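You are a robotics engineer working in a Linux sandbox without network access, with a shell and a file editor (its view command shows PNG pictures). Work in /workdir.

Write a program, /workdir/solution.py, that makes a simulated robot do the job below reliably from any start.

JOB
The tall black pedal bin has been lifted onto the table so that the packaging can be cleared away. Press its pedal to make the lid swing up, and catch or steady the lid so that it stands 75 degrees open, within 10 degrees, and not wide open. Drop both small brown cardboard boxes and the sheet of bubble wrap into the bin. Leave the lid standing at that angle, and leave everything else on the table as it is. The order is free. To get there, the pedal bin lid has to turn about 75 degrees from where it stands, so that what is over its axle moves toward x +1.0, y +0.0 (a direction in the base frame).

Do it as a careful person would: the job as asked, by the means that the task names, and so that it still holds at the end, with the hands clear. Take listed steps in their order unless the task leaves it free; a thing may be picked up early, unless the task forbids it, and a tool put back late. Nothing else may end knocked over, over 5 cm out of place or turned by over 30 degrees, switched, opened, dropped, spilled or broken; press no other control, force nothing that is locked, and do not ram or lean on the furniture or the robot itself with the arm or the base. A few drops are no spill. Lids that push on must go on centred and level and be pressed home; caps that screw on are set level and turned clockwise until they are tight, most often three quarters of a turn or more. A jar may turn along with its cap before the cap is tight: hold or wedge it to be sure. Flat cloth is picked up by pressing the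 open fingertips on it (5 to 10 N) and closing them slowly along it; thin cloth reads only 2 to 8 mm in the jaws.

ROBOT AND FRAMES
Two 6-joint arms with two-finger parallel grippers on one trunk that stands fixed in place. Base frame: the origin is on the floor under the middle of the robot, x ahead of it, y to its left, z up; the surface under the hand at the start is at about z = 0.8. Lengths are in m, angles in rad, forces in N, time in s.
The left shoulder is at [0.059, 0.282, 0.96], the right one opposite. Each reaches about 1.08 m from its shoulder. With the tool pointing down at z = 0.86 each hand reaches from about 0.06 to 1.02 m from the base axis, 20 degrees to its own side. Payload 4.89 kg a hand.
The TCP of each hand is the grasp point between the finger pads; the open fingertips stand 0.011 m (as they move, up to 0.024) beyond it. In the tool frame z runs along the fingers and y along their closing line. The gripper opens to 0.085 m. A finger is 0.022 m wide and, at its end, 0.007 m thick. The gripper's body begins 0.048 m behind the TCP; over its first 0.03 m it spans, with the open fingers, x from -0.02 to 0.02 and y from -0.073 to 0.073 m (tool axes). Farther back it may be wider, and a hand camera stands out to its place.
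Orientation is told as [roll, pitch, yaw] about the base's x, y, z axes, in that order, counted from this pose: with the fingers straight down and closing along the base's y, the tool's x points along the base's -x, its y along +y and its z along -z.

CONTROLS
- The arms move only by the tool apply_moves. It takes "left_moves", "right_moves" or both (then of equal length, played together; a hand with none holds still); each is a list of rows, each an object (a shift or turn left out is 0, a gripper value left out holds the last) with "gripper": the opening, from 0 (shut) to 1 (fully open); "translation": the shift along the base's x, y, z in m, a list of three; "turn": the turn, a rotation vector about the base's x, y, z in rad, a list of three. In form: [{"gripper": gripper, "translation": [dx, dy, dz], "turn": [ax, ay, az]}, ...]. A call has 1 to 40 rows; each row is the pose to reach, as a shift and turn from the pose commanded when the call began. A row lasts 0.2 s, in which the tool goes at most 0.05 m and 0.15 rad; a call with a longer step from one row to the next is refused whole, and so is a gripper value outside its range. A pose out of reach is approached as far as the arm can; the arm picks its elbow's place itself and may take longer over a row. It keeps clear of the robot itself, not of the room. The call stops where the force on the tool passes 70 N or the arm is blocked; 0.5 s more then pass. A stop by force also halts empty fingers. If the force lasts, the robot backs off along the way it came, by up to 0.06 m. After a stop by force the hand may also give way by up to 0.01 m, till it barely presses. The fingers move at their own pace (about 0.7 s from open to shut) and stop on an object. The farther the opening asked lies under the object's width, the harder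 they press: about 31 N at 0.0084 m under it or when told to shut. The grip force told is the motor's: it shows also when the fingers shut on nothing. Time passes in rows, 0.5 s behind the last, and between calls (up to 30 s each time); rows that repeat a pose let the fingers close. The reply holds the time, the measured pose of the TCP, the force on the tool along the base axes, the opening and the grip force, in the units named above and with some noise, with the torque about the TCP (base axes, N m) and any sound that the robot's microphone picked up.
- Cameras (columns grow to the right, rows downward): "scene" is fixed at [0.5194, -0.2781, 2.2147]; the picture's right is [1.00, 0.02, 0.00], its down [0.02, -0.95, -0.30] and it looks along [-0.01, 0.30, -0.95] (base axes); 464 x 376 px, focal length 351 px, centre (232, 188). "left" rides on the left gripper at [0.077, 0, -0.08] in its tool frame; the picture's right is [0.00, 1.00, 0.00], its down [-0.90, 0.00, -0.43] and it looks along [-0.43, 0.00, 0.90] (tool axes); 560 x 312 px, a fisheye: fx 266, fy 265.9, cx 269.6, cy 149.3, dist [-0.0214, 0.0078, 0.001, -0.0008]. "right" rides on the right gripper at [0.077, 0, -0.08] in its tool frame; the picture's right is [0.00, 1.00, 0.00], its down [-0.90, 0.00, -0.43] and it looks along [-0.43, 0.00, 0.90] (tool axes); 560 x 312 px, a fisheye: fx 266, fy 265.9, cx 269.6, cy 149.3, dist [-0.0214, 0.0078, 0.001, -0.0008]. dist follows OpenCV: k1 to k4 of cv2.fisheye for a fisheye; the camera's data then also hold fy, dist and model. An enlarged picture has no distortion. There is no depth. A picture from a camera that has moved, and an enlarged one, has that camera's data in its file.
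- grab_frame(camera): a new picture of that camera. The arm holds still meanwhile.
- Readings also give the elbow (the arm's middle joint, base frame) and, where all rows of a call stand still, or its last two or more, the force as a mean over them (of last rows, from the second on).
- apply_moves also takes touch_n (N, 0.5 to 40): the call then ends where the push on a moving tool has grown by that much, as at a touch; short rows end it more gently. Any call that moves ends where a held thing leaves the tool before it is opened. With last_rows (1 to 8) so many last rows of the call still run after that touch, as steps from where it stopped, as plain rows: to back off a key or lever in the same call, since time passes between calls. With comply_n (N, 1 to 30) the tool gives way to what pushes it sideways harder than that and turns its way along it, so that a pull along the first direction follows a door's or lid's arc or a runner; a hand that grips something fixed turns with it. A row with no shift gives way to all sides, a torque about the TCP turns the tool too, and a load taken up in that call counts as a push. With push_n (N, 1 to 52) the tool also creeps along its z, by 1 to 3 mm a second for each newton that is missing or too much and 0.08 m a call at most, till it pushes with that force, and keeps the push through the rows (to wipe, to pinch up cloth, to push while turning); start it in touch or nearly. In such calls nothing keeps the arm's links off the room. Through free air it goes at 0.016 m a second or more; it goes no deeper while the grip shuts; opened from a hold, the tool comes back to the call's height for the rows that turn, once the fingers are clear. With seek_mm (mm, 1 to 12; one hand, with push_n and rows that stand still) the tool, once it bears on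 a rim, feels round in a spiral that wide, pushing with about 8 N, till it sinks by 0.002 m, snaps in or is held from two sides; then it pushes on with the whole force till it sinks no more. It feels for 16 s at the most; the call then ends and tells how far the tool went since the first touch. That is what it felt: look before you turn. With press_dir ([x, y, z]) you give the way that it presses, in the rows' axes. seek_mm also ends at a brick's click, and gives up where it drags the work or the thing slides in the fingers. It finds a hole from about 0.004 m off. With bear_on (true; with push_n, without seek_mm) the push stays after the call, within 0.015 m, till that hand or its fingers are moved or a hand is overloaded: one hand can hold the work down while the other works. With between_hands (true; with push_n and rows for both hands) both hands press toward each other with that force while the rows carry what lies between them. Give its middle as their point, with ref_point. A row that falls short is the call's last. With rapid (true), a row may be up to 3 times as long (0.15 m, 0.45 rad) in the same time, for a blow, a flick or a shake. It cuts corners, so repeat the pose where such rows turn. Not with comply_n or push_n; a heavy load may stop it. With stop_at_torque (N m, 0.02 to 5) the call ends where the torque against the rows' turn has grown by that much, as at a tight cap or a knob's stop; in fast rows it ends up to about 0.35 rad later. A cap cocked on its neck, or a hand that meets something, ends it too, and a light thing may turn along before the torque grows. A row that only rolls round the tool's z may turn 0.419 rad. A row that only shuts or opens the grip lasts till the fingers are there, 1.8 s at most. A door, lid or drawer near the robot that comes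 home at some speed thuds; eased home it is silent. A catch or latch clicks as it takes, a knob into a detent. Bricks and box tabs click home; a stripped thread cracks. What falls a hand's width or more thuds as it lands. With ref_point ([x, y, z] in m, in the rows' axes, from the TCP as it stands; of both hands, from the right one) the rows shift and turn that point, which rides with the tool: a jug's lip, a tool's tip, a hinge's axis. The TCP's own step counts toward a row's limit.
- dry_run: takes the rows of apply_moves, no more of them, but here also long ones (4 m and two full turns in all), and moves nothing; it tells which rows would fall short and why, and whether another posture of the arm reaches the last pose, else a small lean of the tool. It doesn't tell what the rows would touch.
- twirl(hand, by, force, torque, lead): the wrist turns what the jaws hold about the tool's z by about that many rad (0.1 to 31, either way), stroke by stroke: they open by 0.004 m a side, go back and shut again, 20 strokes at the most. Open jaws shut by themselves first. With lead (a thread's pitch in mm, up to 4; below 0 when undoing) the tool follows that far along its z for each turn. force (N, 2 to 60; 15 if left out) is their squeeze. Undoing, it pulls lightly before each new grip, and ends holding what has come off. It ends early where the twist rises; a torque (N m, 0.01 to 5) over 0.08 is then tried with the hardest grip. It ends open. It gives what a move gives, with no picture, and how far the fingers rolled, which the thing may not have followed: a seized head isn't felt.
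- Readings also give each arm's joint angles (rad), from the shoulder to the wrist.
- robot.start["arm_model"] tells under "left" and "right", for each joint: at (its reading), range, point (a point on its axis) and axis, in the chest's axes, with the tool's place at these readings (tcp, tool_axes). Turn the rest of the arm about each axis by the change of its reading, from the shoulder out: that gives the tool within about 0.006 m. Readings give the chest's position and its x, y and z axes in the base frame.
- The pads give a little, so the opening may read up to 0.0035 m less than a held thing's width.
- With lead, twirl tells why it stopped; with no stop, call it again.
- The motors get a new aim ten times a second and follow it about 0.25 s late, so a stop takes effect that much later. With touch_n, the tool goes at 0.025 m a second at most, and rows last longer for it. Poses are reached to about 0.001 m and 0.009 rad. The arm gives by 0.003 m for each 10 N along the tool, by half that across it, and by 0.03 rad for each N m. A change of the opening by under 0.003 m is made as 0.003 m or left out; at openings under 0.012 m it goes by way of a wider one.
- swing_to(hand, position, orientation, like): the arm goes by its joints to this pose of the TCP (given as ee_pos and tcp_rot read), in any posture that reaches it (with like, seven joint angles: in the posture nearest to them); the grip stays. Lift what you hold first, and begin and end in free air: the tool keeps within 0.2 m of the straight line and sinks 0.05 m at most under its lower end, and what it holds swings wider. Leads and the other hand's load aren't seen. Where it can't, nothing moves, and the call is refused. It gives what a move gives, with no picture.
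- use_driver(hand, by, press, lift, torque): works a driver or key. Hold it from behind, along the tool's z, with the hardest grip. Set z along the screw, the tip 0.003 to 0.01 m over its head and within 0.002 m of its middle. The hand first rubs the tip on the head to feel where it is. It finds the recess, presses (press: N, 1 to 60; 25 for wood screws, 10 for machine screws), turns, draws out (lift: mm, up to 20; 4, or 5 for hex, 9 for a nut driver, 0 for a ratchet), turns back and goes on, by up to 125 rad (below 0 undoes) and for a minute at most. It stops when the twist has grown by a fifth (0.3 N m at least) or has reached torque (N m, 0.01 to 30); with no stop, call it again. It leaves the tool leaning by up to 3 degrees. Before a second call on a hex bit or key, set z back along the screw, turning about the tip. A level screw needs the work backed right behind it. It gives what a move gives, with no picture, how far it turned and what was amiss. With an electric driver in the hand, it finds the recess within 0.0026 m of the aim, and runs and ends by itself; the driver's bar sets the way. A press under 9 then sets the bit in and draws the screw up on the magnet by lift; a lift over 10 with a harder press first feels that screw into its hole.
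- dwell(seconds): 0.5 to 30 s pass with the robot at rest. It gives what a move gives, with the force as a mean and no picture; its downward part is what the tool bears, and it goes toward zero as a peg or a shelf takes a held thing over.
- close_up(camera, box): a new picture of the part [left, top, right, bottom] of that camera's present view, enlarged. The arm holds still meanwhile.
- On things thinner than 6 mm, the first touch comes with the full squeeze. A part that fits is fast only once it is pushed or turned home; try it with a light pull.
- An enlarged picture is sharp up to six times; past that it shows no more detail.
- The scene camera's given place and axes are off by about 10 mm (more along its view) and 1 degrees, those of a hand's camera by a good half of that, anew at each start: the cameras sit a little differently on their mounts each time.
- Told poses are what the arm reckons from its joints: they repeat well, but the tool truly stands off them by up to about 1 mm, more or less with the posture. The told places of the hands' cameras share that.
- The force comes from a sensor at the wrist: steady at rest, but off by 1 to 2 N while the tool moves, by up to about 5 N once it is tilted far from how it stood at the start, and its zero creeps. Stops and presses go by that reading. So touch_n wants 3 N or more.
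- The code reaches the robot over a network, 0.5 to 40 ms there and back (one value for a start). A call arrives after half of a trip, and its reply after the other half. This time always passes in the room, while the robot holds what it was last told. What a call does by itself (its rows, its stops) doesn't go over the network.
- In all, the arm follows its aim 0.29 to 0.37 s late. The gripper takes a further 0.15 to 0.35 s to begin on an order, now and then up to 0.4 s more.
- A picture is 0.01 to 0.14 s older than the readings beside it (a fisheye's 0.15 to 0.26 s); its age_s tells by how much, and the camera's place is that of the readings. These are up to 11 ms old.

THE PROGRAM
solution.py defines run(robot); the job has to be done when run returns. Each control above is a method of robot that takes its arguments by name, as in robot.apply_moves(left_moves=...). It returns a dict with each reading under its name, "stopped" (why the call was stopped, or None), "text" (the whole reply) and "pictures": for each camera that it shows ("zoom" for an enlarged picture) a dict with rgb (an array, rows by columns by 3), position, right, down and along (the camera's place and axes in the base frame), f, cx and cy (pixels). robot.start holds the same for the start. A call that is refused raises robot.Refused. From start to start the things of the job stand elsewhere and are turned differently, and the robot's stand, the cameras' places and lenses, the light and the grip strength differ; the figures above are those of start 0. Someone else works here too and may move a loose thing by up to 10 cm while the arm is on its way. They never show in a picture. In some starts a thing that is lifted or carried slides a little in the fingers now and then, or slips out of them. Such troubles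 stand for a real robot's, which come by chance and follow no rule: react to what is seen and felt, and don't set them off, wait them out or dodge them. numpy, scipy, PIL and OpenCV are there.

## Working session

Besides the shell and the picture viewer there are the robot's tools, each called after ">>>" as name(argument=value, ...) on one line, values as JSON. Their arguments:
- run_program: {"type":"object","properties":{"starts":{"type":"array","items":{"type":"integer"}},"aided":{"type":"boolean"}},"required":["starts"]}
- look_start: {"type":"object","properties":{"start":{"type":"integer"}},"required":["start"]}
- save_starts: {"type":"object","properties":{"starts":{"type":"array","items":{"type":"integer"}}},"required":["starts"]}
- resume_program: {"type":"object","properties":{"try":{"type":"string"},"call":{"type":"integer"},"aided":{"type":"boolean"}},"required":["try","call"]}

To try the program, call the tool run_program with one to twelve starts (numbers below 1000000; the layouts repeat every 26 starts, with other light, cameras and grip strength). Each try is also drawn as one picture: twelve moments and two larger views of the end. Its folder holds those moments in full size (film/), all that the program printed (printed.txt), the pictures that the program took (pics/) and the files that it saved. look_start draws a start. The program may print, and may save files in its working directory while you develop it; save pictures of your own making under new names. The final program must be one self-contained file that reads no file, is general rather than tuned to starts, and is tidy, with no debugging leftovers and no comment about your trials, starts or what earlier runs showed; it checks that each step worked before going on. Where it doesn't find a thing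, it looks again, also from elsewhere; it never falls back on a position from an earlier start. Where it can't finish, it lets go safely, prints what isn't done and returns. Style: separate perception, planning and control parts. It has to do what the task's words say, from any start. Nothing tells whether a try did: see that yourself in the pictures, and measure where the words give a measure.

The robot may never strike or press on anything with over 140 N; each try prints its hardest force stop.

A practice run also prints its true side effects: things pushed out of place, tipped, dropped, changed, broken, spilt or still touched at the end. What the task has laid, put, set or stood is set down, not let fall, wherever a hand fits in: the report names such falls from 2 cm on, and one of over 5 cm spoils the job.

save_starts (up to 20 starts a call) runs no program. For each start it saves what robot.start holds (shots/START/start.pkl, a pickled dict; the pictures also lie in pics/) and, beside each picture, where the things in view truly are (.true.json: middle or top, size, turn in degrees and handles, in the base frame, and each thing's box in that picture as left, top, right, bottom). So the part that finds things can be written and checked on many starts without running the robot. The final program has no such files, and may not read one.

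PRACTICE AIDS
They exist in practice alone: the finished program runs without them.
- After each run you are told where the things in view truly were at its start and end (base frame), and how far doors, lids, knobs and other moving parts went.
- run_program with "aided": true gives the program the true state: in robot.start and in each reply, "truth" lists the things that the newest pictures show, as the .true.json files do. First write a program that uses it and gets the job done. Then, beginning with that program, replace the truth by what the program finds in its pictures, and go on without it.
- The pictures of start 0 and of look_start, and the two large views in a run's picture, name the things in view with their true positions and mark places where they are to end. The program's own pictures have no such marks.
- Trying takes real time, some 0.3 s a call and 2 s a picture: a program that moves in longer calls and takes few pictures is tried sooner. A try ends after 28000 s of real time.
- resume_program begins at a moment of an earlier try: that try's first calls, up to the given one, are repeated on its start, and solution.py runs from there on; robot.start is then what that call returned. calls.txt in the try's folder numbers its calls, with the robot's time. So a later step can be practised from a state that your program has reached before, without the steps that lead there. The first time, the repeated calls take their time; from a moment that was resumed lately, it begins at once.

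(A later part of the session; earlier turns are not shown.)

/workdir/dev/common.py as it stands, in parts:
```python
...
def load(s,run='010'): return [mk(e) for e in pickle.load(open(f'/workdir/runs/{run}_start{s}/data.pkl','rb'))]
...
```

```bash
cd /workdir && cat src/34_plan.py src/40_body.py
```

```text
# ======================================================================
# Planning: where and how the hands work
# ======================================================================

BLOCKED = 1000.0                  # the cost of a stroke that would touch something
ANY_TURN = (-3.6, 3.6)


@dataclass
class World:
    """What is known of the table at present."""
    pedal_bin: Bin = None
    lid_angle: float = 0.0
    boxes: tuple = ()
    wrap: Wrap = None
    clutter: Clutter = None
    first_clutter: Clutter = None

    def replace(self, thing, seen):
        """Put what was seen of a thing in its stead; None takes it off the table."""
        if isinstance(thing, Wrap):
            self.wrap = seen
        else:
            self.boxes = [box for box in [seen, *self.boxes] if box and box is not thing]

    def hide_bin(self, view):
        """Keep the search for other things off the bin and its lid."""
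        for points in (self.pedal_bin.body_points(), self.pedal_bin.lid_points(self.lid_angle)):
            view.usable[silhouette(view, points)] = 0

    def solids(self, floor=TABLE_Z, lid_angles=None, pedal=True, without=None):
        found = [floor_at(floor), MAST] + [box_solid(box) for box in self.boxes if box is not without]
        if self.pedal_bin is None:
            return found + [UNSEEN_BIN]
        for angle in [self.lid_angle] if lid_angles is None else lid_angles:
            found += lid_solids(self.pedal_bin, angle)
        return found + bin_solids(self.pedal_bin) + [pedal_solid(self.pedal_bin)] * pedal


@dataclass
class Stroke:
    """A short move with fixed tool axes through points; the first one is in free air."""
    hand: str
    axes: np.ndarray
    points: np.ndarray
    postures: np.ndarray
    cost: float


def cheapest(strokes):
    return min(filter(None, strokes), key=lambda stroke: stroke.cost, default=None)


def other_hand(hand):
    return HANDS[1 - HANDS.index(hand)]


class Planner:
    """Chooses strokes among many candidates by reach and room. It reads the arms' state but moves nothing."""

    def __init__(self, body, world):
        self.body, self.world = body, world
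        self.random = np.random.default_rng(0)
        self.setbacks = dict.fromkeys(HANDS, 0)         # a hand that found no way is chosen less readily
        self.failed_grasps = []                         # and so is a grasp like one of these

    def space(self, hand, shape, solids, other=None, laden=False):
        """other: spheres of the other arm, if it is not where it is now."""
        centres, radii = other or self.body.spheres(other_hand(hand))
        return Space(self.body.arms[hand], shape, solids + [balls(centres, radii + 0.015)], self.world.clutter, laden)

    def route(self, hand, goal, load=()):
        """Postures that lead to the goal (None if there is no way), and whether the hand has to feel its way."""
        shape = hand_shape(self.body.opening(hand), load)
        space = self.space(hand, shape, self.world.solids(CRUISE_Z), laden=bool(load))
        postures = find_route(space, self.body.posture(hand), goal, self.random)
        return postures, postures is not None and space.is_doubtful(postures)

    def rate(self, hand, spaces, axes, points, cost):
        """Postures and full costs of candidates that have one array of points and one space for each stage."""
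        arm = self.body.arms[hand]
        postures, reached = map(np.array, zip(*(arm.inverse(stage, axes) for stage in points)))
        cost = cost + 0.05 * np.abs(postures[0] - self.body.posture(hand)).sum(1) + 1.5 * self.setbacks[hand]
        cost += (np.clip(1 - np.minimum(postures - arm.low, arm.high - postures) / 0.25, 0, 1) ** 2).sum(-1).max(0)
        cost[~reached.all(0) | (np.ptp(postures, axis=0).max(-1) > 1.2)] = np.inf
        left = np.isfinite(cost)
        for stage, space in zip(postures, spaces if left.any() else []):
            spare, crowding = space.measure(stage[left])
            cost[left] += crowding / len(spaces) + BLOCKED * (spare.min(1) < 0) * (1 - 100 * spare.min(1))
        return postures, cost

    def search(self, hand, spaces, layout, *bounds):
        """The best free stroke that layout gives for values within these bounds, or None."""
        low, high = np.transpose(bounds)
        values = self.random.uniform(low, high, (2500, len(low)))
        for spread in (0.12, 0.07, 0.04, 0.02, None):
            axes, points, cost = layout(*values.T)
            postures, cost = self.rate(hand, spaces, axes, points, cost)
            order = np.argsort(cost)
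            if spread:
                elite = values[order[:10]]
                near = np.repeat(elite, 40, axis=0) + spread * (high - low) * self.random.normal(size=(400, len(low)))
                values = np.vstack([elite, np.clip(near, low, high)])
        best = order[0]
        if cost[best] >= BLOCKED:
            return None
        return Stroke(hand, axes[best], np.array(points)[:, best], postures[:, best], cost[best])

    def station(self, hand, position, yaw):
        """A free pose with the tool down, at or near a place given for the right hand."""
        mirror = self.body.arms[hand].mirror
        shift = np.array(list(itertools.product([0, -0.06, -0.12], [0, -0.06, 0.06], [0, 0.08])))
        axes, points = tool_axes(yaw * mirror[1]), (position + shift) * mirror
        space = self.space(hand, hand_shape(1.0), self.world.solids(CRUISE_Z))
        postures, cost = self.rate(hand, [space], axes, [points], 20 * np.linalg.norm(shift, axis=1))
        best = np.argmin(cost)
        return Stroke(hand, axes, points[[best]], postures[:, best], cost[best]) if cost[best] < BLOCKED else None

    def viewpoint(self, hand, target):
        """A pose from which the hand's camera looks down on a point of the table."""
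        def layout(distance, slant, side, yaw):
            axes = tool_axes(yaw, slant, side + np.pi)
            camera = target - distance[:, None] * axes[..., 2]
            axes = axes @ rotation([0, 0.6 * CAMERA_PITCH, 0])
            hidden = self.world.pedal_bin is not None and hidden_by_bin(camera, target, self.world.pedal_bin, 0.015)
            return axes, [camera - axes @ CAMERA_IN_TOOL], slant + 2 * distance + BLOCKED * hidden

        spaces = [self.space(hand, hand_shape(1.0), self.world.solids(CRUISE_Z + 0.08))]
        return self.search(hand, spaces, layout, (0.34, 0.55), (0, 0.75), ANY_TURN, ANY_TURN)

    def press(self, hand):
        """Shut fingers down onto the pedal: above it, just short of it, and with the pedal right down."""
        def layout(tilt, toward, yaw, aside):
            axes = tool_axes(yaw, tilt, toward)
            spot = self.world.pedal_bin.at(np.column_stack([np.full(len(aside), PEDAL_SPOT), aside]), PEDAL_Z)
            touch = spot - fingertip(axes, -UP)
            return axes, [touch + height * UP for height in (0.11, 0.008, -PEDAL_TRAVEL)], 4 * tilt ** 2 + 600 * aside ** 2

        swing = self.world.solids(lid_angles=np.radians([0, 35, 65, 85]), pedal=False)
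        spaces = [self.space(hand, hand_shape(0.0), swing)] * 3
        return self.search(hand, spaces, layout, (0, 1.1), ANY_TURN, ANY_TURN, (-0.03, 0.03))

    def steady(self, hand, begin, end, other=None):
        """Shut fingers against the lid's underside, or its top if it is to come back, from one angle to another."""
        pedal_bin, push = self.world.pedal_bin, np.sign(end - begin)
        lid_axes = pedal_bin.lid_frame(end)[1]
        facing = lid_axes @ np.diag([1, -push, -push])

        def along_arc(spot, lead):
            return [pedal_bin.on_lid(angle, spot) - lead for angle in (begin - push * 0.2, begin, end)]

        def by_tip(slant, toward, roll, bearing):
            axes = facing @ tool_axes(roll, slant, toward)
            spot = [BIN_RADIUS, 0, -0.001 if push > 0 else 0.026] + 0.095 * heading(bearing)
            return axes, along_arc(spot, fingertip(axes, push * lid_axes[:, 2])), slant ** 2 + 0.5 * bearing ** 2

        def by_flank(slant, skew, roll, bearing):
            axes = facing @ tool_axes(roll, slant, np.pi - push * bearing + skew)
            across = (push * lid_axes[:, 2] @ axes) * [1, 1, 0] / np.sin(slant)[:, None]
            lead = across * (np.abs(across) @ [0.011, 0.007, 0])[:, None] + [0, 0, 0.002]
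            spot = [BIN_RADIUS, 0, -0.001 if push > 0 else 0.006] + BIN_RADIUS * heading(bearing)
            return axes, along_arc(spot, (axes @ lead[..., None])[..., 0]), slant ** 2 + 0.5 * bearing ** 2 + skew ** 2

        spaces = [self.space(hand, hand_shape(0.0), self.world.solids(CRUISE_Z, [angle]), other)
                  for angle in (begin, begin + push * 0.07, end + push * 0.07)]
        return cheapest([self.search(hand, spaces, by_tip, (0, 1.45), ANY_TURN, ANY_TURN, (-1.5, 1.5)),
                         self.search(hand, spaces, by_flank, (1.6, 2.2), (-0.6, 0.6), ANY_TURN, (-1.5, 1.5))])

    def press_and_steady(self):
        """The best pair of strokes for the two hands; two times None if there is none."""
        pairs = []
        for hand in HANDS:
            press = self.press(hand)
            if press:
                centres, radii = self.body.arms[hand].spheres(press.postures[-1], hand_shape(0.0))
                pairs.append((press, self.steady(other_hand(hand), LID_BY_PEDAL, LID_GOAL, (centres[0], radii))))
        return min(filter(all, pairs), key=lambda pair: pair[0].cost + pair[1].cost, default=(None, None))

    def grasp(self, hand, thing):
        """Open fingers down to a thing: well above it, just above it, and at it."""
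        def down_to(spot, turn, tilt, backs, cost):
            axes = tool_axes(thing.yaw + turn) @ rotation(np.outer(tilt, [0, 1, 0]))
            points = [spot - np.reshape(back, (-1, 1)) * axes[..., 2] for back in backs]
            for failed in self.failed_grasps:
                near = np.linalg.norm(points[-1] - failed.points[-1], axis=-1) < 0.03
                cost = cost + 3 * near * (axes[..., 1] @ failed.axes[:, 1]) ** 2
            return axes, points, cost

        def on_box(face, tilt, skew):
            nearest = BOX_SIDE / 2 * (np.cos(tilt) + np.abs(np.sin(tilt)))
            backs = [nearest + back for back in (0.135, 0.04, -BOX_GRIP_DEPTH)]
            turn, cost = np.floor(face) * np.pi / 2 + skew, 6 * tilt ** 2 + 150 * skew ** 2
            return down_to(thing.middle(TABLE_Z + BOX_SIDE / 2), turn, tilt, backs, cost)

        def on_wrap(turn, tilt, along, across):
            cost = 20 * tilt ** 2 + 6 * np.cos(turn) ** 2 + 1000 * along ** 2 + 1000 * across ** 2
            return down_to(thing.at(np.column_stack([along, across]), WRAP_Z + 0.022), turn, tilt, (0.19, 0.075, 0), cost)

        solids = self.world.solids(TABLE_Z - 0.03 * isinstance(thing, Wrap), without=thing)
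        spaces = [self.space(hand, hand_shape(1.0, load), solids) for load in (thing.IN_HAND, (), ())]
        if isinstance(thing, Box):
            return self.search(hand, spaces, on_box, (0, 4), (-1.1, 1.1), (-0.2, 0.2))
        return self.search(hand, spaces, on_wrap, ANY_TURN, (-0.35, 0.35), (-0.07, 0.07), (-0.03, 0.03))

    def drop(self, hand, thing):
        """A held thing from above the bin into its mouth; the springy wrap as deep as it will go."""
        lowest, ahead, depth_cost = (-0.055, 0.04, 25) if isinstance(thing, Wrap) else (0.01, 0.01, 5)

        def layout(tilt, toward, flip, height, short):
            axes = tool_axes(toward + np.floor(flip) * np.pi, tilt, toward)
            aim = self.world.pedal_bin.at([0.008, 0], RIM_Z) + np.outer(height, UP) - short[:, None] * heading(toward)
            release = aim - ahead * axes[..., 2]
            above = release + np.outer(np.maximum(0.11 - height, 0.03), UP)
            return axes, [above, (above + release) / 2, release], 0.6 * tilt + depth_cost * (height - lowest) + 700 * short ** 2

        spaces = [self.space(hand, hand_shape(1.0, thing.IN_HAND), self.world.solids(CRUISE_Z))] * 3
        return self.search(hand, spaces, layout, (0, 1.4), ANY_TURN, (0, 2), (lowest, 0.07), (0, 0.04))

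    def pick(self, thing):
        """The grasp of the hand that can best both take the thing and drop it, or None."""
        grasps = filter(None, (self.grasp(hand, thing) for hand in HANDS))
        pairs = [(grasp, self.drop(grasp.hand, thing)) for grasp in grasps]
        return min(filter(all, pairs), key=lambda pair: pair[0].cost + pair[1].cost, default=[None])[0]
# ======================================================================
# Control: moving the arms and taking pictures
# ======================================================================

class Trouble(Exception):
    """A step didn't work out."""


class Body:
    """The arms' latest readings and their basic moves."""

    ROW_SHIFT, ROW_TURN, CALL_ROWS = 0.04, 0.12, 40

    def __init__(self, robot):
        self.robot, self.state = robot, dict(robot.start)
        self.arms = {hand: Arm(hand, robot.start) for hand in HANDS}

    def reading(self, hand, name):
        return np.array(self.state[f"{hand}_{name}"], float)

    def posture(self, hand):
        return self.reading(hand, "joint angles")[JOINTS]

    def pose(self, hand):
        turn = Rotation.from_euler("xyz", self.reading(hand, "tcp_rot")).as_matrix()
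        return self.reading(hand, "ee_pos"), turn @ TOOL_DOWN

    def opening(self, hand):
        return np.clip(self.reading(hand, "finger_gap") / JAW_SPAN, 0, 1)

    def spheres(self, hand):
        centres, radii = self.arms[hand].spheres(self.posture(hand), hand_shape(self.opening(hand)))
        return centres[0], radii

    def holds(self, hand, thing):
        low, high = thing.GAP
        return low < self.reading(hand, "finger_gap") < high and self.reading(hand, "finger_force") > 2.5

    def send(self, hand, rows, **options):
        """Play rows; returns why the call was stopped, or None."""
        try:
            self.state.update(self.robot.apply_moves(**{f"{hand}_moves": rows}, **options))
        except self.robot.Refused as refusal:
            raise Trouble(f"a move was refused: {refusal}") from refusal
        return self.state["stopped"]

    def grip(self, hand, opening, rows=4):
        self.send(hand, [{"gripper": opening}] * rows)

    def follow(self, hand, positions, axes, touch_n=None):
        """Go through these poses and come to rest. With touch_n, a touch ends the move and True is returned."""
        poses = list(zip(positions, axes)) + [(positions[-1], axes[-1])] * 2
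        origin = self.pose(hand)
        for first in range(0, len(poses), self.CALL_ROWS):
            part = poses[first:first + self.CALL_ROWS]
            rows = [{"translation": (position - origin[0]).tolist(), "turn": rotation_vector(turned @ origin[1].T).tolist()}
                    for position, turned in part]
            stopped = self.send(hand, rows, **({"touch_n": touch_n} if touch_n else {}))
            if stopped and touch_n:
                return True
            origin = part[-1]
            if stopped or np.linalg.norm(self.pose(hand)[0] - origin[0]) > 0.02:
                raise Trouble(f"the {hand} hand's move {stopped.split(';')[0] if stopped else 'fell short'}")
        return False

    def straight(self, hand, position, axes=None, step=0.02, touch_n=None):
        here, facing = self.pose(hand)
        turn = np.zeros(3) if axes is None else rotation_vector(axes @ facing.T)
        count = 1 + int(max(np.linalg.norm(position - here) / step, np.linalg.norm(turn) / self.ROW_TURN))
        share = np.arange(1, count + 1)[:, None] / count
        return self.follow(hand, here + share * (position - here), rotation(share * turn) @ facing, touch_n)

    def along(self, hand, postures, pace, touch_n=None):
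        """Follow a finely sampled joint path in rows that start and end gently."""
        positions, axes = self.arms[hand].forward(postures)
        rows = np.max([np.linalg.norm(np.diff(positions, axis=0), axis=1) / self.ROW_SHIFT,
                       np.linalg.norm(rotation_vector(axes[1:] @ axes[:-1].transpose(0, 2, 1)), axis=1) / self.ROW_TURN,
                       np.abs(np.diff(postures, axis=0)).max(1) / self.ROW_TURN], axis=0)
        progress = np.r_[0, np.cumsum(rows / pace + 1e-9)]
        steps = np.r_[0.3, 0.6, np.ones(int(progress[-1])), 0.6, 0.3]
        marks = np.cumsum(steps) / steps.sum() * progress[-1]
        chosen = np.column_stack([np.interp(marks, progress, joint) for joint in postures.T])
        return self.follow(hand, *self.arms[hand].forward(chosen), touch_n)

    def squeeze(self, hand):
        """Close on a box step by step, and no harder than it takes."""
        for gap in BOX_SIDE - 0.0015 - 0.0032 * np.arange(4):
            self.grip(hand, gap / JAW_SPAN)
            if self.reading(hand, "finger_force") > BOX_SQUEEZE:
                break

    def pinch(self, hand):
        """Gather up the sheet that the open fingertips touch."""
        openings = np.r_[np.ones(3), np.linspace(0.92, 0, 12), np.zeros(3)]
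        self.send(hand, [{"gripper": float(opening)} for opening in openings], push_n=7)


class Eyes:
    """Turns pictures into views with the cameras' errors and colours taken out and the arms blanked."""

    def __init__(self, body):
        self.body = body
        self.mounts, self.table_colours = {}, {}
        self.first_views = {camera: self.view(camera, picture) for camera, picture in body.robot.start["pictures"].items()}
        self.learn_colours(list(self.first_views.values()))

    def view(self, camera, picture):
        view = View(camera, picture, self.mounts.get(camera))
        view.colour = log_colour(view.rgb) - self.table_colours.get(camera, 0)
        for hand in HANDS:
            centres, radii = self.body.spheres(hand)
            view.blank(centres, radii + (0.004 if hand == camera else 0.008 if self.mounts else 0.02))
        return view

    def learn_colours(self, views):
        for camera in {view.camera for view in views}:
            self.table_colours[camera] = table_colour([view for view in views if view.camera == camera])
        for view in views:
            view.colour = log_colour(view.rgb) - self.table_colours[view.camera]

    def learn_mounts(self, views):
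        self.mounts = calibrate(views)
        self.first_views["scene"].correct(self.mounts["scene"])

    def grab(self, camera):
        return self.view(camera, self.body.robot.grab_frame(camera=camera)["pictures"][camera])

    def enlarge(self, low, high):
        size = self.first_views["scene"].size
        box = np.r_[np.clip(low, 0, size - 40), np.clip(high, 40, size)].astype(int).tolist()
        return self.view("scene", self.body.robot.close_up(camera="scene", box=box)["pictures"]["zoom"])

    def overview(self):
        """The scene camera's whole picture in four enlarged, overlapping parts."""
        size = self.first_views["scene"].size
        return [self.enlarge(size * corner, size * np.add(corner, 0.55)) for corner in itertools.product([0, 0.45], repeat=2)]

    def close_up(self, points):
        pixels = self.first_views["scene"].project(points)
        return self.enlarge(pixels.min(0) - 15, pixels.max(0) + 15)
```

```bash
cd /workdir && cat src/50_job.py; cat dev/rec.py
```

```text
# ======================================================================
# The job
# ======================================================================

# Places of the right hand with their yaw; the left hand's are their mirror images.
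LOOKOUTS = [((0.58, -0.24, 1.26), 1.3), ((0.42, -0.22, 1.25), -0.7), ((0.30, -0.20, 1.10), 0.3)]
PARK = ((0.30, -0.42, 1.2), 0.5)
MOST_STEPS = 30
MOST_ATTEMPTS = 5                 # at a thing that stays in one place
MOST_EXTRA_PUSH = 0.045           # rad that the fingers may go past where the lid's model puts its goal


class Job:
    """Looks, does the step that is due, and looks again, until nothing is left to do."""

    def __init__(self, robot):
        self.body, self.world = Body(robot), World()
        self.eyes, self.planner = Eyes(self.body), Planner(self.body, self.world)
        self.table = np.array([TABLE_LOW, TABLE_HIGH])
        self.shut_views = []
        self.due = {Box: BOX_COUNT, Wrap: 1}
        self.load = None                        # the thing in a hand, and the stroke that took it
        self.attempts, self.searches = [], 0

    # ---- getting about

    def travel(self, stroke, load=()):
        """To the stroke's first point."""
        if stroke is None:
            raise Trouble("no free pose was found")
        hand = stroke.hand
        postures, doubtful = self.planner.route(hand, stroke.postures[0], load)
        if postures is None:
            self.planner.setbacks[hand] += 1
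            raise Trouble(f"no free way was found for the {hand} hand")
        if self.body.along(hand, postures, 0.7 if load else 1.0, touch_n=12 if doubtful else None):
            reached = np.argmin(np.linalg.norm(postures - self.body.posture(hand), axis=1))
            self.body.along(hand, np.vstack([self.body.posture(hand), postures[reached::-1]]), 0.7)
            raise Trouble(f"the {hand} hand met something on its way")

    @contextlib.contextmanager
    def working(self, stroke, load=()):
        """Go to a stroke, and back to its first point whatever happens there."""
        self.travel(stroke, load)
        try:
            yield
        finally:
            self.body.straight(stroke.hand, stroke.points[0], stroke.axes)

    def park(self):
        """Bring both hands, empty and open, out of the way; the one that is farther out goes first."""
        for hand in sorted(HANDS, key=lambda hand: -self.body.pose(hand)[0][0]):
            position, axes = self.body.pose(hand)
            if position[2] < CRUISE_Z + 0.04:
                self.body.straight(hand, position - 0.1 * axes[:, 2])
            stroke = self.planner.station(hand, *PARK)
            if stroke is None or np.linalg.norm(position - stroke.points[0]) > 0.01:
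                self.travel(stroke)
            if self.body.opening(hand) < 0.95:
                self.body.grip(hand, 1.0)

    # ---- looking

    def views_from(self, hand, strokes):
        """The hand's pictures from those of the strokes that it can get to, and from its parking place."""
        views = []
        for stroke in [*strokes, self.planner.station(hand, *PARK)]:
            with contextlib.suppress(Trouble):
                self.travel(stroke)
                views.append(self.eyes.grab(hand))
        return views

    def lookout_views(self):
        return [view for hand in HANDS
                for view in self.views_from(hand, [self.planner.station(hand, *place) for place in LOOKOUTS])]

    def closer_views(self):
        """Pictures of the table's parts and of what lies behind the bin, each by the hand with the better view."""
        targets = [np.array([self.table[0, 0] + x, y, TABLE_Z]) for x in (0.15, 0.65) for y in (-0.45, 0.0, 0.35)]
        if self.world.pedal_bin:
            targets += list(self.world.pedal_bin.at(circle(BIN_RADIUS + 0.09, 5), TABLE_Z))
        strokes = [cheapest([self.planner.viewpoint(hand, target) for hand in HANDS]) for target in targets]
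        return [view for hand in HANDS
                for view in self.views_from(hand, [stroke for stroke in strokes if stroke and stroke.hand == hand])]

    def survey(self):
        """Look round, take out the cameras' errors, and find the bin and the things."""
        first = list(self.eyes.first_views.values())
        lid = locate_lid(first)
        self.world.pedal_bin = None if lid is None else Bin(*lid[:2], np.pi)
        views = [view for view in first if view.camera != "scene"] + self.lookout_views()
        self.shut_views = self.eyes.overview()
        views += self.shut_views
        self.eyes.learn_colours(views)
        self.eyes.learn_mounts(views)
        self.table = table_extent(views)
        if not self.find_bin(views) and not self.find_bin(views + self.closer_views()):
            raise Trouble("the bin and its pedal were not seen")
        self.find_things(views)
        self.world.first_clutter = self.world.clutter

    def find_bin(self, views):
        """Place the bin in the world; False if it or its pedal isn't seen."""
        lid = locate_lid(views)
        if lid is None:
            return False
        reach = Placed(*lid[:2], 0).at(circle(PEDAL_FAR), TABLE_Z)
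        close_up = self.eyes.close_up(np.vstack([reach, reach + (HINGE_Z - TABLE_Z) * UP]))
        pedal_bin = fit_bin(views + [close_up], lid)
        self.world.pedal_bin = pedal_bin or Bin(*lid[:2], np.pi)
        return pedal_bin is not None

    def find_things(self, views):
        """Bring the world up to date. What isn't seen now is kept until a look from close by shows it gone."""
        world = self.world
        for view in views:
            world.hide_bin(view)
        found = find_boxes(views, *self.table, world.first_clutter)[:BOX_COUNT]
        unseen = [box for box in world.boxes if all(box.distance_to(other) > 0.05 for other in found)]
        self.due[Box] = max(self.due[Box], len(found))
        world.boxes = (found + unseen)[:self.due[Box]]
        world.wrap = find_wrap(views, *self.table) or world.wrap
        if world.wrap:
            self.due[Wrap] = 1
        flat, loose = [world.pedal_bin.pedal_points(0.008)], [box.corners() for box in world.boxes]
        if world.wrap:                          # once it has been moved, it may cover something
            (loose if world.clutter else flat).append(world.wrap.corners())
        for view in views:
            mark_bare(view, flat, loose)
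        world.clutter = Clutter(world.clutter, views, self.table[0, 0], world.pedal_bin, world.boxes)

    def search(self):
        """Look for missing things with the hands' cameras, the second time from closer by."""
        self.searches += 1
        views = self.lookout_views() if self.searches == 1 else self.closer_views()
        self.find_things(views + self.eyes.overview())

    def look_at_bin(self):
        """Make sure that the bin is still in its place, and measure the lid's angle; None if that is hidden."""
        pedal_bin = self.world.pedal_bin
        view = self.eyes.close_up(np.vstack([pedal_bin.lid_points(angle) for angle in (0, 0.8, LID_WIDEST)]))
        shifted = shifted_bin(view, pedal_bin)
        if shifted:
            self.world.pedal_bin = shifted
            raise Trouble("the bin has been moved")
        angle = fit_lid(view, self.shut_views, pedal_bin)
        if angle is not None:
            self.world.lid_angle = angle
        return angle

    def look_at(self, hand, thing):
        """The thing as the hand's camera shows it now, or None."""
        view = self.eyes.grab(hand)
        self.world.hide_bin(view)
        low, high = thing.middle()[:2] - 0.22, thing.middle()[:2] + 0.22
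        if isinstance(thing, Wrap):
            return find_wrap([view], low, high)
        others = [box for box in self.world.boxes if box is not thing]
        near = [box for box in find_boxes([view], low, high, self.world.first_clutter)
                if box.distance_to(thing) < min([0.14] + [box.distance_to(other) + 0.03 for other in others])]
        return min(near, key=thing.distance_to, default=None)

    # ---- the lid

    def open_lid(self):
        """Hold the pedal down with one hand while the other steadies the lid where it will stay."""
        press, steady = self.planner.press_and_steady()
        for hand in HANDS:
            self.body.grip(hand, 0.0)
        with self.working(press):
            self.look_at_bin()
            self.body.straight(press.hand, press.points[1], press.axes, touch_n=6)
            for extra in (0.005, 0.009):
                self.body.straight(press.hand, press.points[2] - extra * UP, press.axes, step=0.003, touch_n=30)
                angle = self.look_at_bin()
                if angle is None or angle > LID_BY_PEDAL - 0.1:
                    break
            else:
                raise Trouble("the pedal didn't lift the lid")
            self.world.lid_angle = angle or LID_BY_PEDAL
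            with self.working(steady):
                self.push_lid(steady)
                self.body.straight(press.hand, press.points[1], press.axes, step=0.005)

    def adjust_lid(self):
        """Bring a standing lid back to its angle."""
        stroke = cheapest([self.planner.steady(hand, self.world.lid_angle, LID_GOAL) for hand in HANDS])
        if stroke is None:
            raise Trouble("the lid is out of reach")
        self.body.grip(stroke.hand, 0.0)
        with self.working(stroke):
            self.push_lid(stroke)

    def push_lid(self, stroke):
        """Push by what the camera shows to be missing, so that the lid never goes past its goal."""
        push = np.sign(LID_GOAL - self.world.lid_angle)
        missing, pushed = 0.0, -0.1
        for _ in range(6):
            pushed = min(pushed + min(missing * 0.9, 0.07), MOST_EXTRA_PUSH)
            point = self.world.pedal_bin.swung(stroke.points[-1], push * pushed)
            if self.body.straight(stroke.hand, point, stroke.axes, step=0.003, touch_n=10):
                raise Trouble("the lid doesn't give")
            if self.look_at_bin() is None:
                self.world.lid_angle = LID_GOAL + push * pushed
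            missing = push * (LID_GOAL - self.world.lid_angle)
            if missing < 0.01:
                return
            if pushed >= MOST_EXTRA_PUSH:
                break
        raise Trouble("the lid doesn't follow the fingers")

    # ---- the packaging

    def take(self, thing):
        """Go to a thing, look at it from above and again from close by, and pick it up."""
        self.attempts.append(thing)
        stroke = self.planner.pick(thing)
        self.travel(stroke)
        hand = stroke.hand
        for attempt in range(3):
            seen = self.look_at(hand, thing)
            self.world.replace(thing, seen)
            if seen is None:
                self.planner.failed_grasps.append(stroke)
                raise Trouble(f"the {thing.name} is not where it was")
            confirmed = attempt > 0 and thing.lies_at(seen)
            thing, stroke = seen, self.planner.grasp(hand, seen)
            with self.working(stroke):
                self.body.straight(hand, stroke.points[1], stroke.axes, touch_n=8)
                if confirmed or thing.lies_at(self.look_at(hand, thing)):
                    self.close_on(thing, stroke)
                    return
        raise Trouble(f"the {thing.name} doesn't stay in place")

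    def close_on(self, thing, stroke):
        hand = stroke.hand
        self.planner.failed_grasps.append(stroke)               # until it is known to hold
        if self.body.straight(hand, stroke.points[2], stroke.axes, step=0.005, touch_n=6):
            raise Trouble(f"the fingers met something on their way to the {thing.name}")
        if isinstance(thing, Box):
            self.body.squeeze(hand)
        elif self.body.straight(hand, stroke.points[2] - 0.025 * UP, stroke.axes, step=0.003, touch_n=5):
            self.body.pinch(hand)
        if not self.body.holds(hand, thing):
            self.body.grip(hand, 1.0)
            raise Trouble(f"the fingers missed the {thing.name}")
        self.planner.failed_grasps.pop()
        self.load = thing, stroke
        self.world.replace(thing, None)
        self.body.straight(hand, stroke.points[1], stroke.axes, step=0.01)

    def check_hold(self):
        thing, grasp = self.load
        if not self.body.holds(grasp.hand, thing):
            self.load, self.searches = None, 0
            raise Trouble(f"the {thing.name} slipped out of the fingers")

    def drop(self):
        """Carry what is held to the bin and let it go inside the rim."""
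        self.check_hold()
        thing, grasp = self.load
        stroke = self.planner.drop(grasp.hand, thing)
        with self.working(stroke, thing.IN_HAND):
            self.check_hold()
            self.look_at_bin()
            if self.world.lid_angle < LID_STANDS:
                raise Trouble("the lid has come down")
            touched = self.body.straight(stroke.hand, stroke.points[-1], stroke.axes, step=0.005, touch_n=8)
            if touched and self.body.holds(stroke.hand, thing):
                raise Trouble(f"the {thing.name} met something on its way into the bin")
            self.body.grip(stroke.hand, 1.0, rows=8)
            self.load = None
            self.due[type(thing)] -= 1

    def put_back(self):
        """Set what is held down where it was taken."""
        self.check_hold()
        thing, grasp = self.load
        with self.working(grasp, thing.IN_HAND):
            self.body.straight(grasp.hand, grasp.points[-1], grasp.axes, step=0.005, touch_n=4)
            self.body.grip(grasp.hand, 1.0)
            self.load = None

    # ---- the whole

    def next_thing(self):
        """The least tried thing, or None. The wrap goes first, so that the boxes weigh it down."""
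        def attempts(thing):
            return sum(thing.distance_to(tried) < 0.03 for tried in self.attempts)

        things = filter(None, [self.world.wrap, *self.world.boxes])
        return min((thing for thing in things if attempts(thing) < MOST_ATTEMPTS), key=attempts, default=None)

    def step(self):
        """Do what is due next. False if nothing is."""
        world = self.world
        if self.load:
            (self.drop if world.lid_angle > LID_STANDS else self.put_back)()
            return True
        if world.clutter is None:
            self.survey()
        else:
            self.park()
            self.look_at_bin()
            self.find_things(self.eyes.overview())
        if world.lid_angle < LID_STANDS:
            self.open_lid()
        elif world.lid_angle < LID_GOAL - LID_LEEWAY:
            self.adjust_lid()
        elif self.next_thing():
            self.take(self.next_thing())
        elif any(self.due.values()) and self.searches < 2:
            self.search()
        elif world.lid_angle > LID_GOAL + LID_LEEWAY:
            self.adjust_lid()
        else:
            return False
        return True

    def finish(self):
        """Leave the hands empty and clear, and tell what isn't done."""
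        for tidy in ([self.put_back] if self.load else []) + [self.park]:
            try:
                tidy()
            except Trouble as trouble:
                print(f"Not done: clearing the hands, as {trouble}.")
        for kind, count in self.due.items():
            if count:
                print(f"Not done: {count} {kind.name} not seen into the bin.")
        angle = np.degrees(self.world.lid_angle)
        print(f"The lid stands at {angle:.1f} degrees." if 65 < angle < 85 else f"Not done: the lid is at {angle:.0f} degrees.")


def run(robot):
    job = Job(robot)
    for _ in range(MOST_STEPS):
        try:
            if not job.step():
                break
        except Trouble as trouble:
            print(f"Looking again, as {trouble}.")
    job.finish()
# ---- development only: record and compare with the truth
import pickle, time as _time
REC=[]; TR={}; CHEAT=set(globals().get('CHEAT',()))
def _tr(r):
    for t in r.get('truth',[]) or []: TR[t['name']]=t
    return r
def _lid(): return TR.get('pedal bin lid',{}).get('now',np.nan)
class _R:
    def __init__(s,r): s.r=r; s.start=_tr(r.start); s.Refused=r.Refused; s.t=0
    def apply_moves(s,**k):
        j=_job[0]; fake=False
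        if j and j.load and _TAG[-1]=='travel' and 'drop' in _TAG and type(j.load[0]).__name__ in CHEAT and _SLIP.get(type(j.load[0]).__name__,0)<(3 if isinstance(j.load[0],Box) else 1):
            key=[n for n in k if n.endswith('_moves')][0]; rows=k[key]
            rng=np.random.default_rng(int(s.start['pictures']['scene']['rgb'].sum())+sum(_SLIP.values()))
            cut=max(1,int(rng.uniform(0.1,0.85)*len(rows))); _SLIP[type(j.load[0]).__name__]=_SLIP.get(type(j.load[0]).__name__,0)+1
            k[key]=[dict(r,gripper=0.6 if isinstance(j.load[0],Wrap) else 1.0) if i>=cut-2 else r for i,r in enumerate(rows[:cut+2])]; k[key]+=k[key][-1:]*2; fake=True
        r=_tr(s.r.apply_moves(**k)); s.t=r['time']
        if fake:
            LOG('FAKE SLIP',cut,len(rows),r[key[:-6]+'_ee_pos']); r=dict(r,stopped='fake slip')
        odd=[l[:110] for l in r['text'].split('\n') if 'reach' in l or 'heard' in l]
        if odd or r['stopped']: LOG('   !',(r['stopped'] or '')[:110],odd)
        return r
    def __getattr__(s,n): return lambda **k:_tr(getattr(s.r,n)(**k))
_L=[]; _job=[None]; _SLIP={}
def LOG(*a):
    _L.append('%5.0f '%_job[0].body.robot.t+' '.join(map(str,a))); open('log.txt','w').write('\n'.join(_L)+'\n')
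_TAG=['start']
_view=Eyes.view
def _v(self,camera,picture):
    REC.append(dict(tag='/'.join(_TAG[1:]) or 'start',cam=camera,pic=dict(picture),state={k:v for k,v in self.body.state.items() if k not in('pictures','truth','text')},truth=dict(TR)))
    w=_job[0].world if _job[0] else None
    if w and w.pedal_bin: REC[-1]['bin']=(w.pedal_bin.x,w.pedal_bin.y,w.pedal_bin.yaw)
    return _view(self,camera,picture)
Eyes.view=_v
def _d(k):
    z=k.axes[:,2]; return '%s tilt%.0f az%.0f at%s c%.1f'%(k.hand,np.degrees(np.arccos(min(1,-z[2]))),np.degrees(np.arctan2(z[1],z[0])),k.points[-1].round(3).tolist(),k.cost)
def _s(a):
    if isinstance(a,Stroke): return _d(a)
    if isinstance(a,Placed): return '%s(%.3f %.3f %.0f)'%(type(a).__name__,a.x,a.y,np.degrees(a.yaw))
    if isinstance(a,float): return '%.1f'%np.degrees(a)
    if isinstance(a,(list,tuple)): return ''
    return str(a)
def _wrap(name,after=None):
    f=getattr(Job,name)
    def g(self,*a,**k):
        _TAG.append(name)
        if not after: LOG(name,*map(_s,a))
        try: r=f(self,*a,**k)
        except Trouble as e:
            if len(_TAG)==2: LOG('TROUBLE',e)
            raise
        finally: _TAG.pop()
        if after: LOG(name,after(self,r))
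        return r
    setattr(Job,name,g)
for _n in ('survey','search','open_lid','adjust_lid','push_lid','take','close_on','drop','put_back','working'):
    if hasattr(Job,_n): _wrap(_n)
def _travel(self,*a,f=Job.travel):
    _TAG.append('travel')
    try: return f(self,*a)
    finally: _TAG.pop()
Job.travel=_travel
def _route(self,*a,f=Planner.route):
    r=f(self,*a)
    if r[1]: LOG('   doubtful route')
    return r
Planner.route=_route
def _true(n): return np.round(TR[n]['centre'],3).tolist() if n in TR else None
_wrap('look_at_bin',lambda j,r:'%s true %s'%(_s(r),_lid()))
_wrap('look_at',lambda j,r:_s(r))
_wrap('find_bin',lambda j,r:'%s true %s %s'%(_s(j.world.pedal_bin),_true('pedal bin'),TR.get('pedal bin',{}).get('yaw')))
_wrap('find_things',lambda j,r:' '.join(map(_s,[*j.world.boxes,j.world.wrap]))+' true %s'%[_true(n) for n in('tamper box','basket box','bubble wrap')])
for _n in ('squeeze','pinch'):
    def _g(self,hand,f=getattr(Body,_n),n=_n):
        f(self,hand); LOG('  ',n,self.reading(hand,'finger_gap'),self.reading(hand,'finger_force'))
    setattr(Body,_n,_g)
_init=Job.__init__
def _i(self,robot): _init(self,robot); _job[0]=self
Job.__init__=_i
_run=run
def run(robot):
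    t0=_time.process_time()
    try: _run(_R(robot))
    finally:
        j=_job[0]; LOG('end cpu %.0f'%(_time.process_time()-t0),'lid',_lid())
        pickle.dump(REC,open('data.pkl','wb')); pickle.dump(dict(mounts=j.eyes.mounts,colours=j.eyes.table_colours,table=j.table,height=j.world.clutter and j.world.clutter.height),open('state.pkl','wb'))
```

```bash
cd /workdir && ls runs | tail -30; cat dev/t29.py dev/t24.py dev/common.py dev/pics.py; cat runs/025_start20/log.txt | tail -60
```

```text
020_start17
020_start25
020_start8
021_start105
021_start109
021_start110
021_start114
021_start118
021_start132
022_start119
022_start120
022_start122
022_start123
022_start124
022_start126
023_start1
023_start15
023_start20
023_start22
023_start4
023_start9
024_start118
024_start120
024_start15
024_start17
024_start25
025_start20
025_start22
025_start4
025_start9
exec(open('/workdir/dev/common.py').read())
ims=[]
_fb=fit_box; C=[]
def fit_box(v,g):
    r=_fb(v,g); C.append(r); return r
for r,n in [a.split(':') for a in sys.argv[1:]]:
    D=pickle.load(open(f'/workdir/runs/{r}/data.pkl','rb')); St=pickle.load(open(f'/workdir/runs/{r}/state.pkl','rb'))
    for k in map(int,n.split(',')):
        e=D[k]
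        v=mk(e,St['mounts']); v.colour=log_colour(v.rgb)-St['colours'][e['cam']].astype(np.float32)
        C.clear(); find_boxes([v],*St['table'],None); print(r,k,[(round(float(b.x),3),round(float(b.y),3),round(float(q),2)) for b,q in C])
        im=v.rgb.copy(); im[v.usable==0]=im[v.usable==0]*0.7+[40,0,0]; im=im.astype(np.uint8)
        cb=is_cardboard(v.colour); im[cb&(np.indices(cb.shape).sum(0)%4==0)]=(0,0,255)
        for b,q in C: cv2.polylines(im,[np.rint(v.project(b.corners()[4:])).astype(np.int32)],True,(0,255,0),1)
        ims.append(im)
show(ims,3)
exec(open('/workdir/dev/common.py').read())
RUNS=[os.path.basename(r) for p in sys.argv[1:] for r in sorted(glob.glob('/workdir/runs/'+p))]
_fb=fit_box; C=[]
def fit_box(v,g):
    r=_fb(v,g); C.append(r); return r
T={};F=[];miss=[]
for r in RUNS:
    D=pickle.load(open(f'/workdir/runs/{r}/data.pkl','rb'))[:(62 if "019" in r else 90)]; St=pickle.load(open(f'/workdir/runs/{r}/state.pkl','rb'))
    b=Bin(*D[-1]['bin'])
    for i,e in enumerate(D):
        if '_lid' in e['tag'] or '_bin' in e['tag'] or i<3: continue
        v=mk(e,St['mounts']); v.colour=log_colour(v.rgb)-St['colours'][e['cam']].astype(np.float32)
        World(b,np.radians(e['truth'].get('pedal bin lid',{}).get('now',0))).hide_bin(v)
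        C.clear(); find_boxes([v],*St['table'],None)
        tr=[e['truth'][n] for n in('tamper box','basket box') if n in e['truth']]
        kind='scene' if e['cam']=='scene' else 'far' if 'take' not in e['tag'] else 'near'
        for t in tr:
            if (kind=='scene' or kind=='near' and np.linalg.norm(v.position-t['centre'])<0.33) and t['centre'][2]<0.84 and v.sees(Box(*t['centre'][:2],0).corners()).all() and not any(np.hypot(bx.x-t['centre'][0],bx.y-t['centre'][1])<0.008 and q>0.45 for bx,q in C): miss.append((r,i))
        for bx,q in C:
            d,k=min((np.hypot(bx.x-t['centre'][0],bx.y-t['centre'][1]),k) for k,t in enumerate(tr))
            if d<0.02: T.setdefault(kind,[]).append((q,d*1000,abs(wrapped(np.degrees(bx.yaw)-tr[k]['yaw'],90))))
            else: F.append('%.2f %s %d %s(%.2f %.2f) d%.2f'%(q,r,i,kind,bx.x,bx.y,d))
for k,t in T.items():
    t=np.array(t); g=t[t[:,0]>0.45]; print(k,len(t),'q',np.percentile(t[:,0],[0,5,25,50]).round(2),'mm',np.percentile(g[:,1],[50,95,100]).round(1),'deg',np.percentile(g[:,2],[50,95,100]).round(1))
print(len(F),*sorted(F)[::-1][:8],sep='\n'); print('near misses',miss)
import pickle,glob,sys,time,os
for f in sorted(glob.glob('/workdir/src/*.py')): exec(compile(open(f).read(),f,'exec'))
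np.set_printoptions(precision=4,suppress=True,linewidth=160)
ST=pickle.load(open('/workdir/shots/0/start.pkl','rb'))
ARMS={h:Arm(h,ST) for h in('left','right')}
def mk(e,mounts=None):
    v=View(e['cam'],e['pic'],None if mounts is None else mounts[e['cam']]); v.tag=e['tag']; v.truth=e['truth']
    for h,a in ARMS.items():
        c,r=a.spheres(np.array(e['state'][h+'_joint angles'])[JOINTS],hand_shape(min(1,e['state'][h+'_finger_gap']/0.085)))
        v.blank(c[0],r+(0.004 if h==e['cam'] else 0.02))
    return v
def load(s,run='010'): return [mk(e) for e in pickle.load(open(f'/workdir/runs/{run}_start{s}/data.pkl','rb'))]
def show(ims,cols,out='/workdir/dev/v.png',scale=1):
    ims=[np.dstack([i]*3) if i.ndim==2 else i for i in ims]
    H=max(i.shape[0] for i in ims);W=max(i.shape[1] for i in ims)
    ims=[np.pad(np.clip(i,0,255).astype(np.uint8),((0,H-i.shape[0]+2),(0,W-i.shape[1]+2),(0,0))) for i in ims]
    while len(ims)%cols: ims.append(ims[0]*0)
    M=np.vstack([np.hstack(ims[i:i+cols]) for i in range(0,len(ims),cols)])
    if scale!=1: M=cv2.resize(M,None,fx=scale,fy=scale,interpolation=cv2.INTER_AREA)
    cv2.imwrite(out,M[...,::-1])
SS=[4,9,21,25,3,17,13,8]
def colourise(V):
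    tc={c:table_colour([v for v in V if v.camera==c]) for c in set(v.camera for v in V)}
    for v in V: v.colour=log_colour(v.rgb)-tc[v.camera].astype(np.float32)
    return tc
import sys,pickle,cv2,numpy as np
exec(open('/workdir/dev/common.py').read())
run=sys.argv[1]; pat=sys.argv[2]; D=pickle.load(open(f'/workdir/runs/{run}/data.pkl','rb'))
sel=[(i,e) for i,e in enumerate(D) if (pat in e['tag'] if not pat[0].isdigit() else str(i) in pat.split(','))]
ims=[]
for i,e in sel:
    im=np.array(e['pic']['rgb']).astype(np.uint8).copy(); H=int(sys.argv[3]) if len(sys.argv)>3 else 234; im=cv2.resize(im,(int(im.shape[1]*H/im.shape[0]),H),interpolation=cv2.INTER_AREA)
    cv2.putText(im,f"{i} t{e['state']['time']:.0f}",(3,15),0,0.5,(255,255,0),1); ims.append(im)
show(ims,int(sys.argv[4]) if len(sys.argv)>4 else 4); print(len(ims))
  279 drop
  279 working left tilt0 az0 at[0.723, 0.273, 1.16] c0.1 
  284 FAKE SLIP 6 31 [0.6003, -0.0985, 1.0198]
  284    ! fake slip ['heard: thud']
  284 TROUBLE the left hand's move fake slip
  284 drop
  284 TROUBLE the box slipped out of the fingers
  291 look_at_bin 80.7 true 80.1
  291 find_things Box(0.433 -0.297 -40) Box(0.621 -0.157 26) None true [[0.618, -0.157, 0.833], [0.432, -0.295, 0.832], [0.713, 0.283, 0.834]]
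  291 take Box(0.433 -0.297 -40)
  297 look_at Box(0.433 -0.295 -40)
  297 working right tilt0 az50 at[0.433, -0.295, 0.844] c0.0
  305 look_at Box(0.432 -0.295 -41)
  305 close_on Box(0.433 -0.295 -40) right tilt0 az50 at[0.433, -0.295, 0.844] c0.0
  312    squeeze 0.0668 15.8
  316 drop
  316 working right tilt46 az49 at[0.716, 0.263, 1.176] c0.9 
  322 FAKE SLIP 13 36 [0.5178, -0.011, 1.0844]
  322    ! fake slip ['heard: thud']
  322 TROUBLE the right hand's move fake slip
  322 drop
  322 TROUBLE the box slipped out of the fingers
  326 look_at_bin 80.7 true 80.1
  326 find_things Box(0.403 -0.070 1) Box(0.621 -0.158 26) None true [[0.618, -0.157, 0.833], [0.402, -0.069, 0.834], [0.713, 0.283, 0.834]]
  326 take Box(0.403 -0.070 1)
  336 look_at Box(0.402 -0.070 1)
  336 working left tilt1 az-179 at[0.402, -0.07, 0.845] c0.1
  343 look_at Box(0.401 -0.069 1)
  343 close_on Box(0.402 -0.070 1) left tilt1 az-179 at[0.402, -0.07, 0.845] c0.1
  351    squeeze 0.066 10.1
  355 drop
  355 working left tilt0 az0 at[0.723, 0.27, 1.16] c0.2 
  365 look_at_bin 80.7 true 80.1
  373    !  ['heard: thud']
  379 look_at_bin 80.7 true 80.1
  379 find_things Box(0.621 -0.157 26) None true [[0.618, -0.157, 0.833], [0.729, 0.27, 0.868], [0.713, 0.285, 0.837]]
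  379 take Box(0.621 -0.157 26)
  389 look_at Box(0.620 -0.157 26)
  389 working left tilt0 az-64 at[0.62, -0.157, 0.844] c0.0
  397 look_at Box(0.619 -0.157 26)
  397 close_on Box(0.620 -0.157 26) left tilt0 az-64 at[0.62, -0.157, 0.844] c0.0
  399    ! stopped in row 9 (left hand): the force on the tool changed by as much as was asked; the commanded pose now li []
  401 TROUBLE the fingers met something on their way to the box
  408 look_at_bin 80.7 true 80.1
  408 find_things Box(0.621 -0.158 26) None true [[0.618, -0.157, 0.833], [0.729, 0.27, 0.868], [0.713, 0.285, 0.837]]
  408 take Box(0.621 -0.158 26)
  418 look_at Box(0.606 -0.163 26)
  418 working left tilt0 az-154 at[0.606, -0.163, 0.844] c0.0
  425 look_at Box(0.606 -0.163 26)
  425 close_on Box(0.606 -0.163 26) left tilt0 az-154 at[0.606, -0.163, 0.844] c0.0
  431    ! stopped in row 4 (left hand): the held thing left the tool; the commanded pose is now the measured one []
  433    ! stopped in row 4 (left hand): the held thing left the tool; the commanded pose is now the measured one ['heard: crack']
  436    squeeze 0.06 15.7
  441 drop
  441 working left tilt0 az0 at[0.723, 0.269, 1.16] c0.1 
  450 look_at_bin 80.7 true 80.1
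  458    !  ['heard: thud']
  464 look_at_bin 80.6 true 80.1
  464 find_things None true [[0.664, 0.297, 0.863], [0.735, 0.277, 0.866], [0.724, 0.282, 0.833]]
  464 end cpu 71 lid 80.1
```

```bash
cd /workdir && python3 dev/pics.py 025_start20 69,70,76,77 312 2 && python3 - <<'E'
import pickle
D=pickle.load(open('/workdir/runs/025_start20/data.pkl','rb'))
for k in (69,76):
    for n,t in D[k]['truth'].items():
        if 'box' in n: print(k,n,t)
for n,t in D[0]['truth'].items(): print(n,{k:v for k,v in t.items() if k!='name'})
E
```

```text
4
69 tamper box {'name': 'tamper box', 'centre': [0.618, -0.157, 0.833], 'size': [0.068, 0.066, 0.068], 'yaw': -64.0, 'tilt': 90, 'foot_top_z': [0.8, 0.866]}
69 basket box {'name': 'basket box', 'centre': [0.729, 0.27, 0.868], 'size': [0.068, 0.068, 0.064], 'yaw': -44.0, 'tilt': 94, 'foot_top_z': [0.831, 0.905]}
69 basket box lid {'name': 'basket box lid', 'centre': [0.757, 0.253, 0.865], 'handles': [[0.747, 0.226, 0.864]], 'moves': 'turns', 'axis': [0.05, -0.05, 1.0], 'pivot': [0.773, 0.287, 0.866], 'now': 0.6, 'shut_open': [0.0, 150.0]}
69 tamper box lid {'name': 'tamper box lid', 'centre': [0.581, -0.175, 0.837], 'handles': [[0.574, -0.178, 0.864]], 'moves': 'turns', 'axis': [0.44, -0.9, 0.0], 'pivot': [0.587, -0.172, 0.801], 'now': 11.9, 'shut_open': [0.0, 150.0]}
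76 tamper box {'name': 'tamper box', 'centre': [0.618, -0.157, 0.833], 'size': [0.068, 0.066, 0.068], 'yaw': -64.0, 'tilt': 90, 'foot_top_z': [0.8, 0.866]}
76 basket box {'name': 'basket box', 'centre': [0.729, 0.27, 0.868], 'size': [0.068, 0.068, 0.064], 'yaw': -44.0, 'tilt': 94, 'foot_top_z': [0.831, 0.905]}
76 basket box lid {'name': 'basket box lid', 'centre': [0.757, 0.253, 0.865], 'handles': [[0.747, 0.226, 0.864]], 'moves': 'turns', 'axis': [0.05, -0.05, 1.0], 'pivot': [0.773, 0.287, 0.866], 'now': 0.6, 'shut_open': [0.0, 150.0]}
76 tamper box lid {'name': 'tamper box lid', 'centre': [0.581, -0.175, 0.837], 'handles': [[0.574, -0.178, 0.864]], 'moves': 'turns', 'axis': [0.44, -0.9, 0.0], 'pivot': [0.587, -0.172, 0.801], 'now': 11.8, 'shut_open': [0.0, 150.0]}
pedal {'centre': [0.58, 0.27, 0.839], 'handles': [[0.577, 0.27, 0.844]], 'moves': 'turns', 'axis': [0.0, -1.0, 0.0], 'pivot': [0.825, 0.27, 0.836], 'now': -0.0, 'shut_open': [0.0, 6.0]}
pedal bin lid {'centre': [0.729, 0.27, 1.163], 'handles': [[0.593, 0.27, 1.151]], 'moves': 'turns', 'axis': [0.0, 1.0, 0.0], 'pivot': [0.855, 0.27, 1.149], 'now': -0.0, 'shut_open': [0.0, 94.0]}
tamper box {'centre': [0.767, -0.314, 0.834], 'size': [0.068, 0.066, 0.068], 'yaw': -111.0, 'tilt': 0, 'foot_top_z': [0.8, 0.868]}
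pedal bin {'centre': [0.73, 0.27, 0.972], 'size': [0.25, 0.25, 0.345], 'yaw': -90.0, 'tilt': 0, 'foot_top_z': [0.8, 1.145]}
bubble wrap {'centre': [0.694, 0.031, 0.803], 'corners': [[0.753, -0.07, 0.803], [0.745, 0.129, 0.803], [0.645, 0.128, 0.809], [0.647, -0.067, 0.809]], 'top_z': 0.809, 'own_corners': [[0.645, 0.128, 0.809], [0.647, -0.067, 0.809], [0.753, -0.07, 0.803], [0.745, 0.129, 0.803]], 'lies_open': 1.0}
basket box {'centre': [0.432, -0.295, 0.832], 'size': [0.068, 0.068, 0.064], 'yaw': 50.0, 'tilt': 0, 'foot_top_z': [0.8, 0.864]}
basket box lid {'centre': [0.429, -0.292, 0.864], 'handles': [[0.407, -0.274, 0.866]], 'moves': 'turns', 'axis': [0.65, 0.76, 0.0], 'pivot': [0.457, -0.317, 0.865], 'now': -0.0, 'shut_open': [0.0, 150.0]}
tamper cap {'centre': [0.61, -0.38, 0.858], 'size': [0.058, 0.057, 0.026], 'yaw': -90.0, 'tilt': 0, 'foot_top_z': [0.845, 0.871]}
coffee tamper {'centre': [0.61, -0.38, 0.831], 'size': [0.058, 0.058, 0.05], 'yaw': -90.0, 'tilt': 0, 'foot_top_z': [0.806, 0.856]}
espresso cup {'centre': [0.575, 0.46, 0.828], 'size': [0.084, 0.06, 0.056], 'yaw': 180.0, 'tilt': 0, 'foot_top_z': [0.8, 0.856], 'handles': [[0.537, 0.46, 0.837]]}
tamper box lid {'centre': [0.771, -0.316, 0.868], 'handles': [[0.797, -0.326, 0.869]], 'moves': 'turns', 'axis': [-0.36, -0.93, 0.0], 'pivot': [0.737, -0.302, 0.869], 'now': -0.0, 'shut_open': [0.0, 150.0]}
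tamping mat {'centre': [0.61, -0.38, 0.803], 'size': [0.2, 0.13, 0.006], 'yaw': -86.0, 'tilt': 0, 'foot_top_z': [0.8, 0.806]}
brew lever {'centre': [0.647, 0.67, 1.048], 'handles': [[0.587, 0.67, 1.04]], 'moves': 'turns', 'axis': [0.0, 1.0, 0.0], 'pivot': [0.859, 0.67, 1.078], 'now': -0.0, 'shut_open': [0.0, 62.0]}
```

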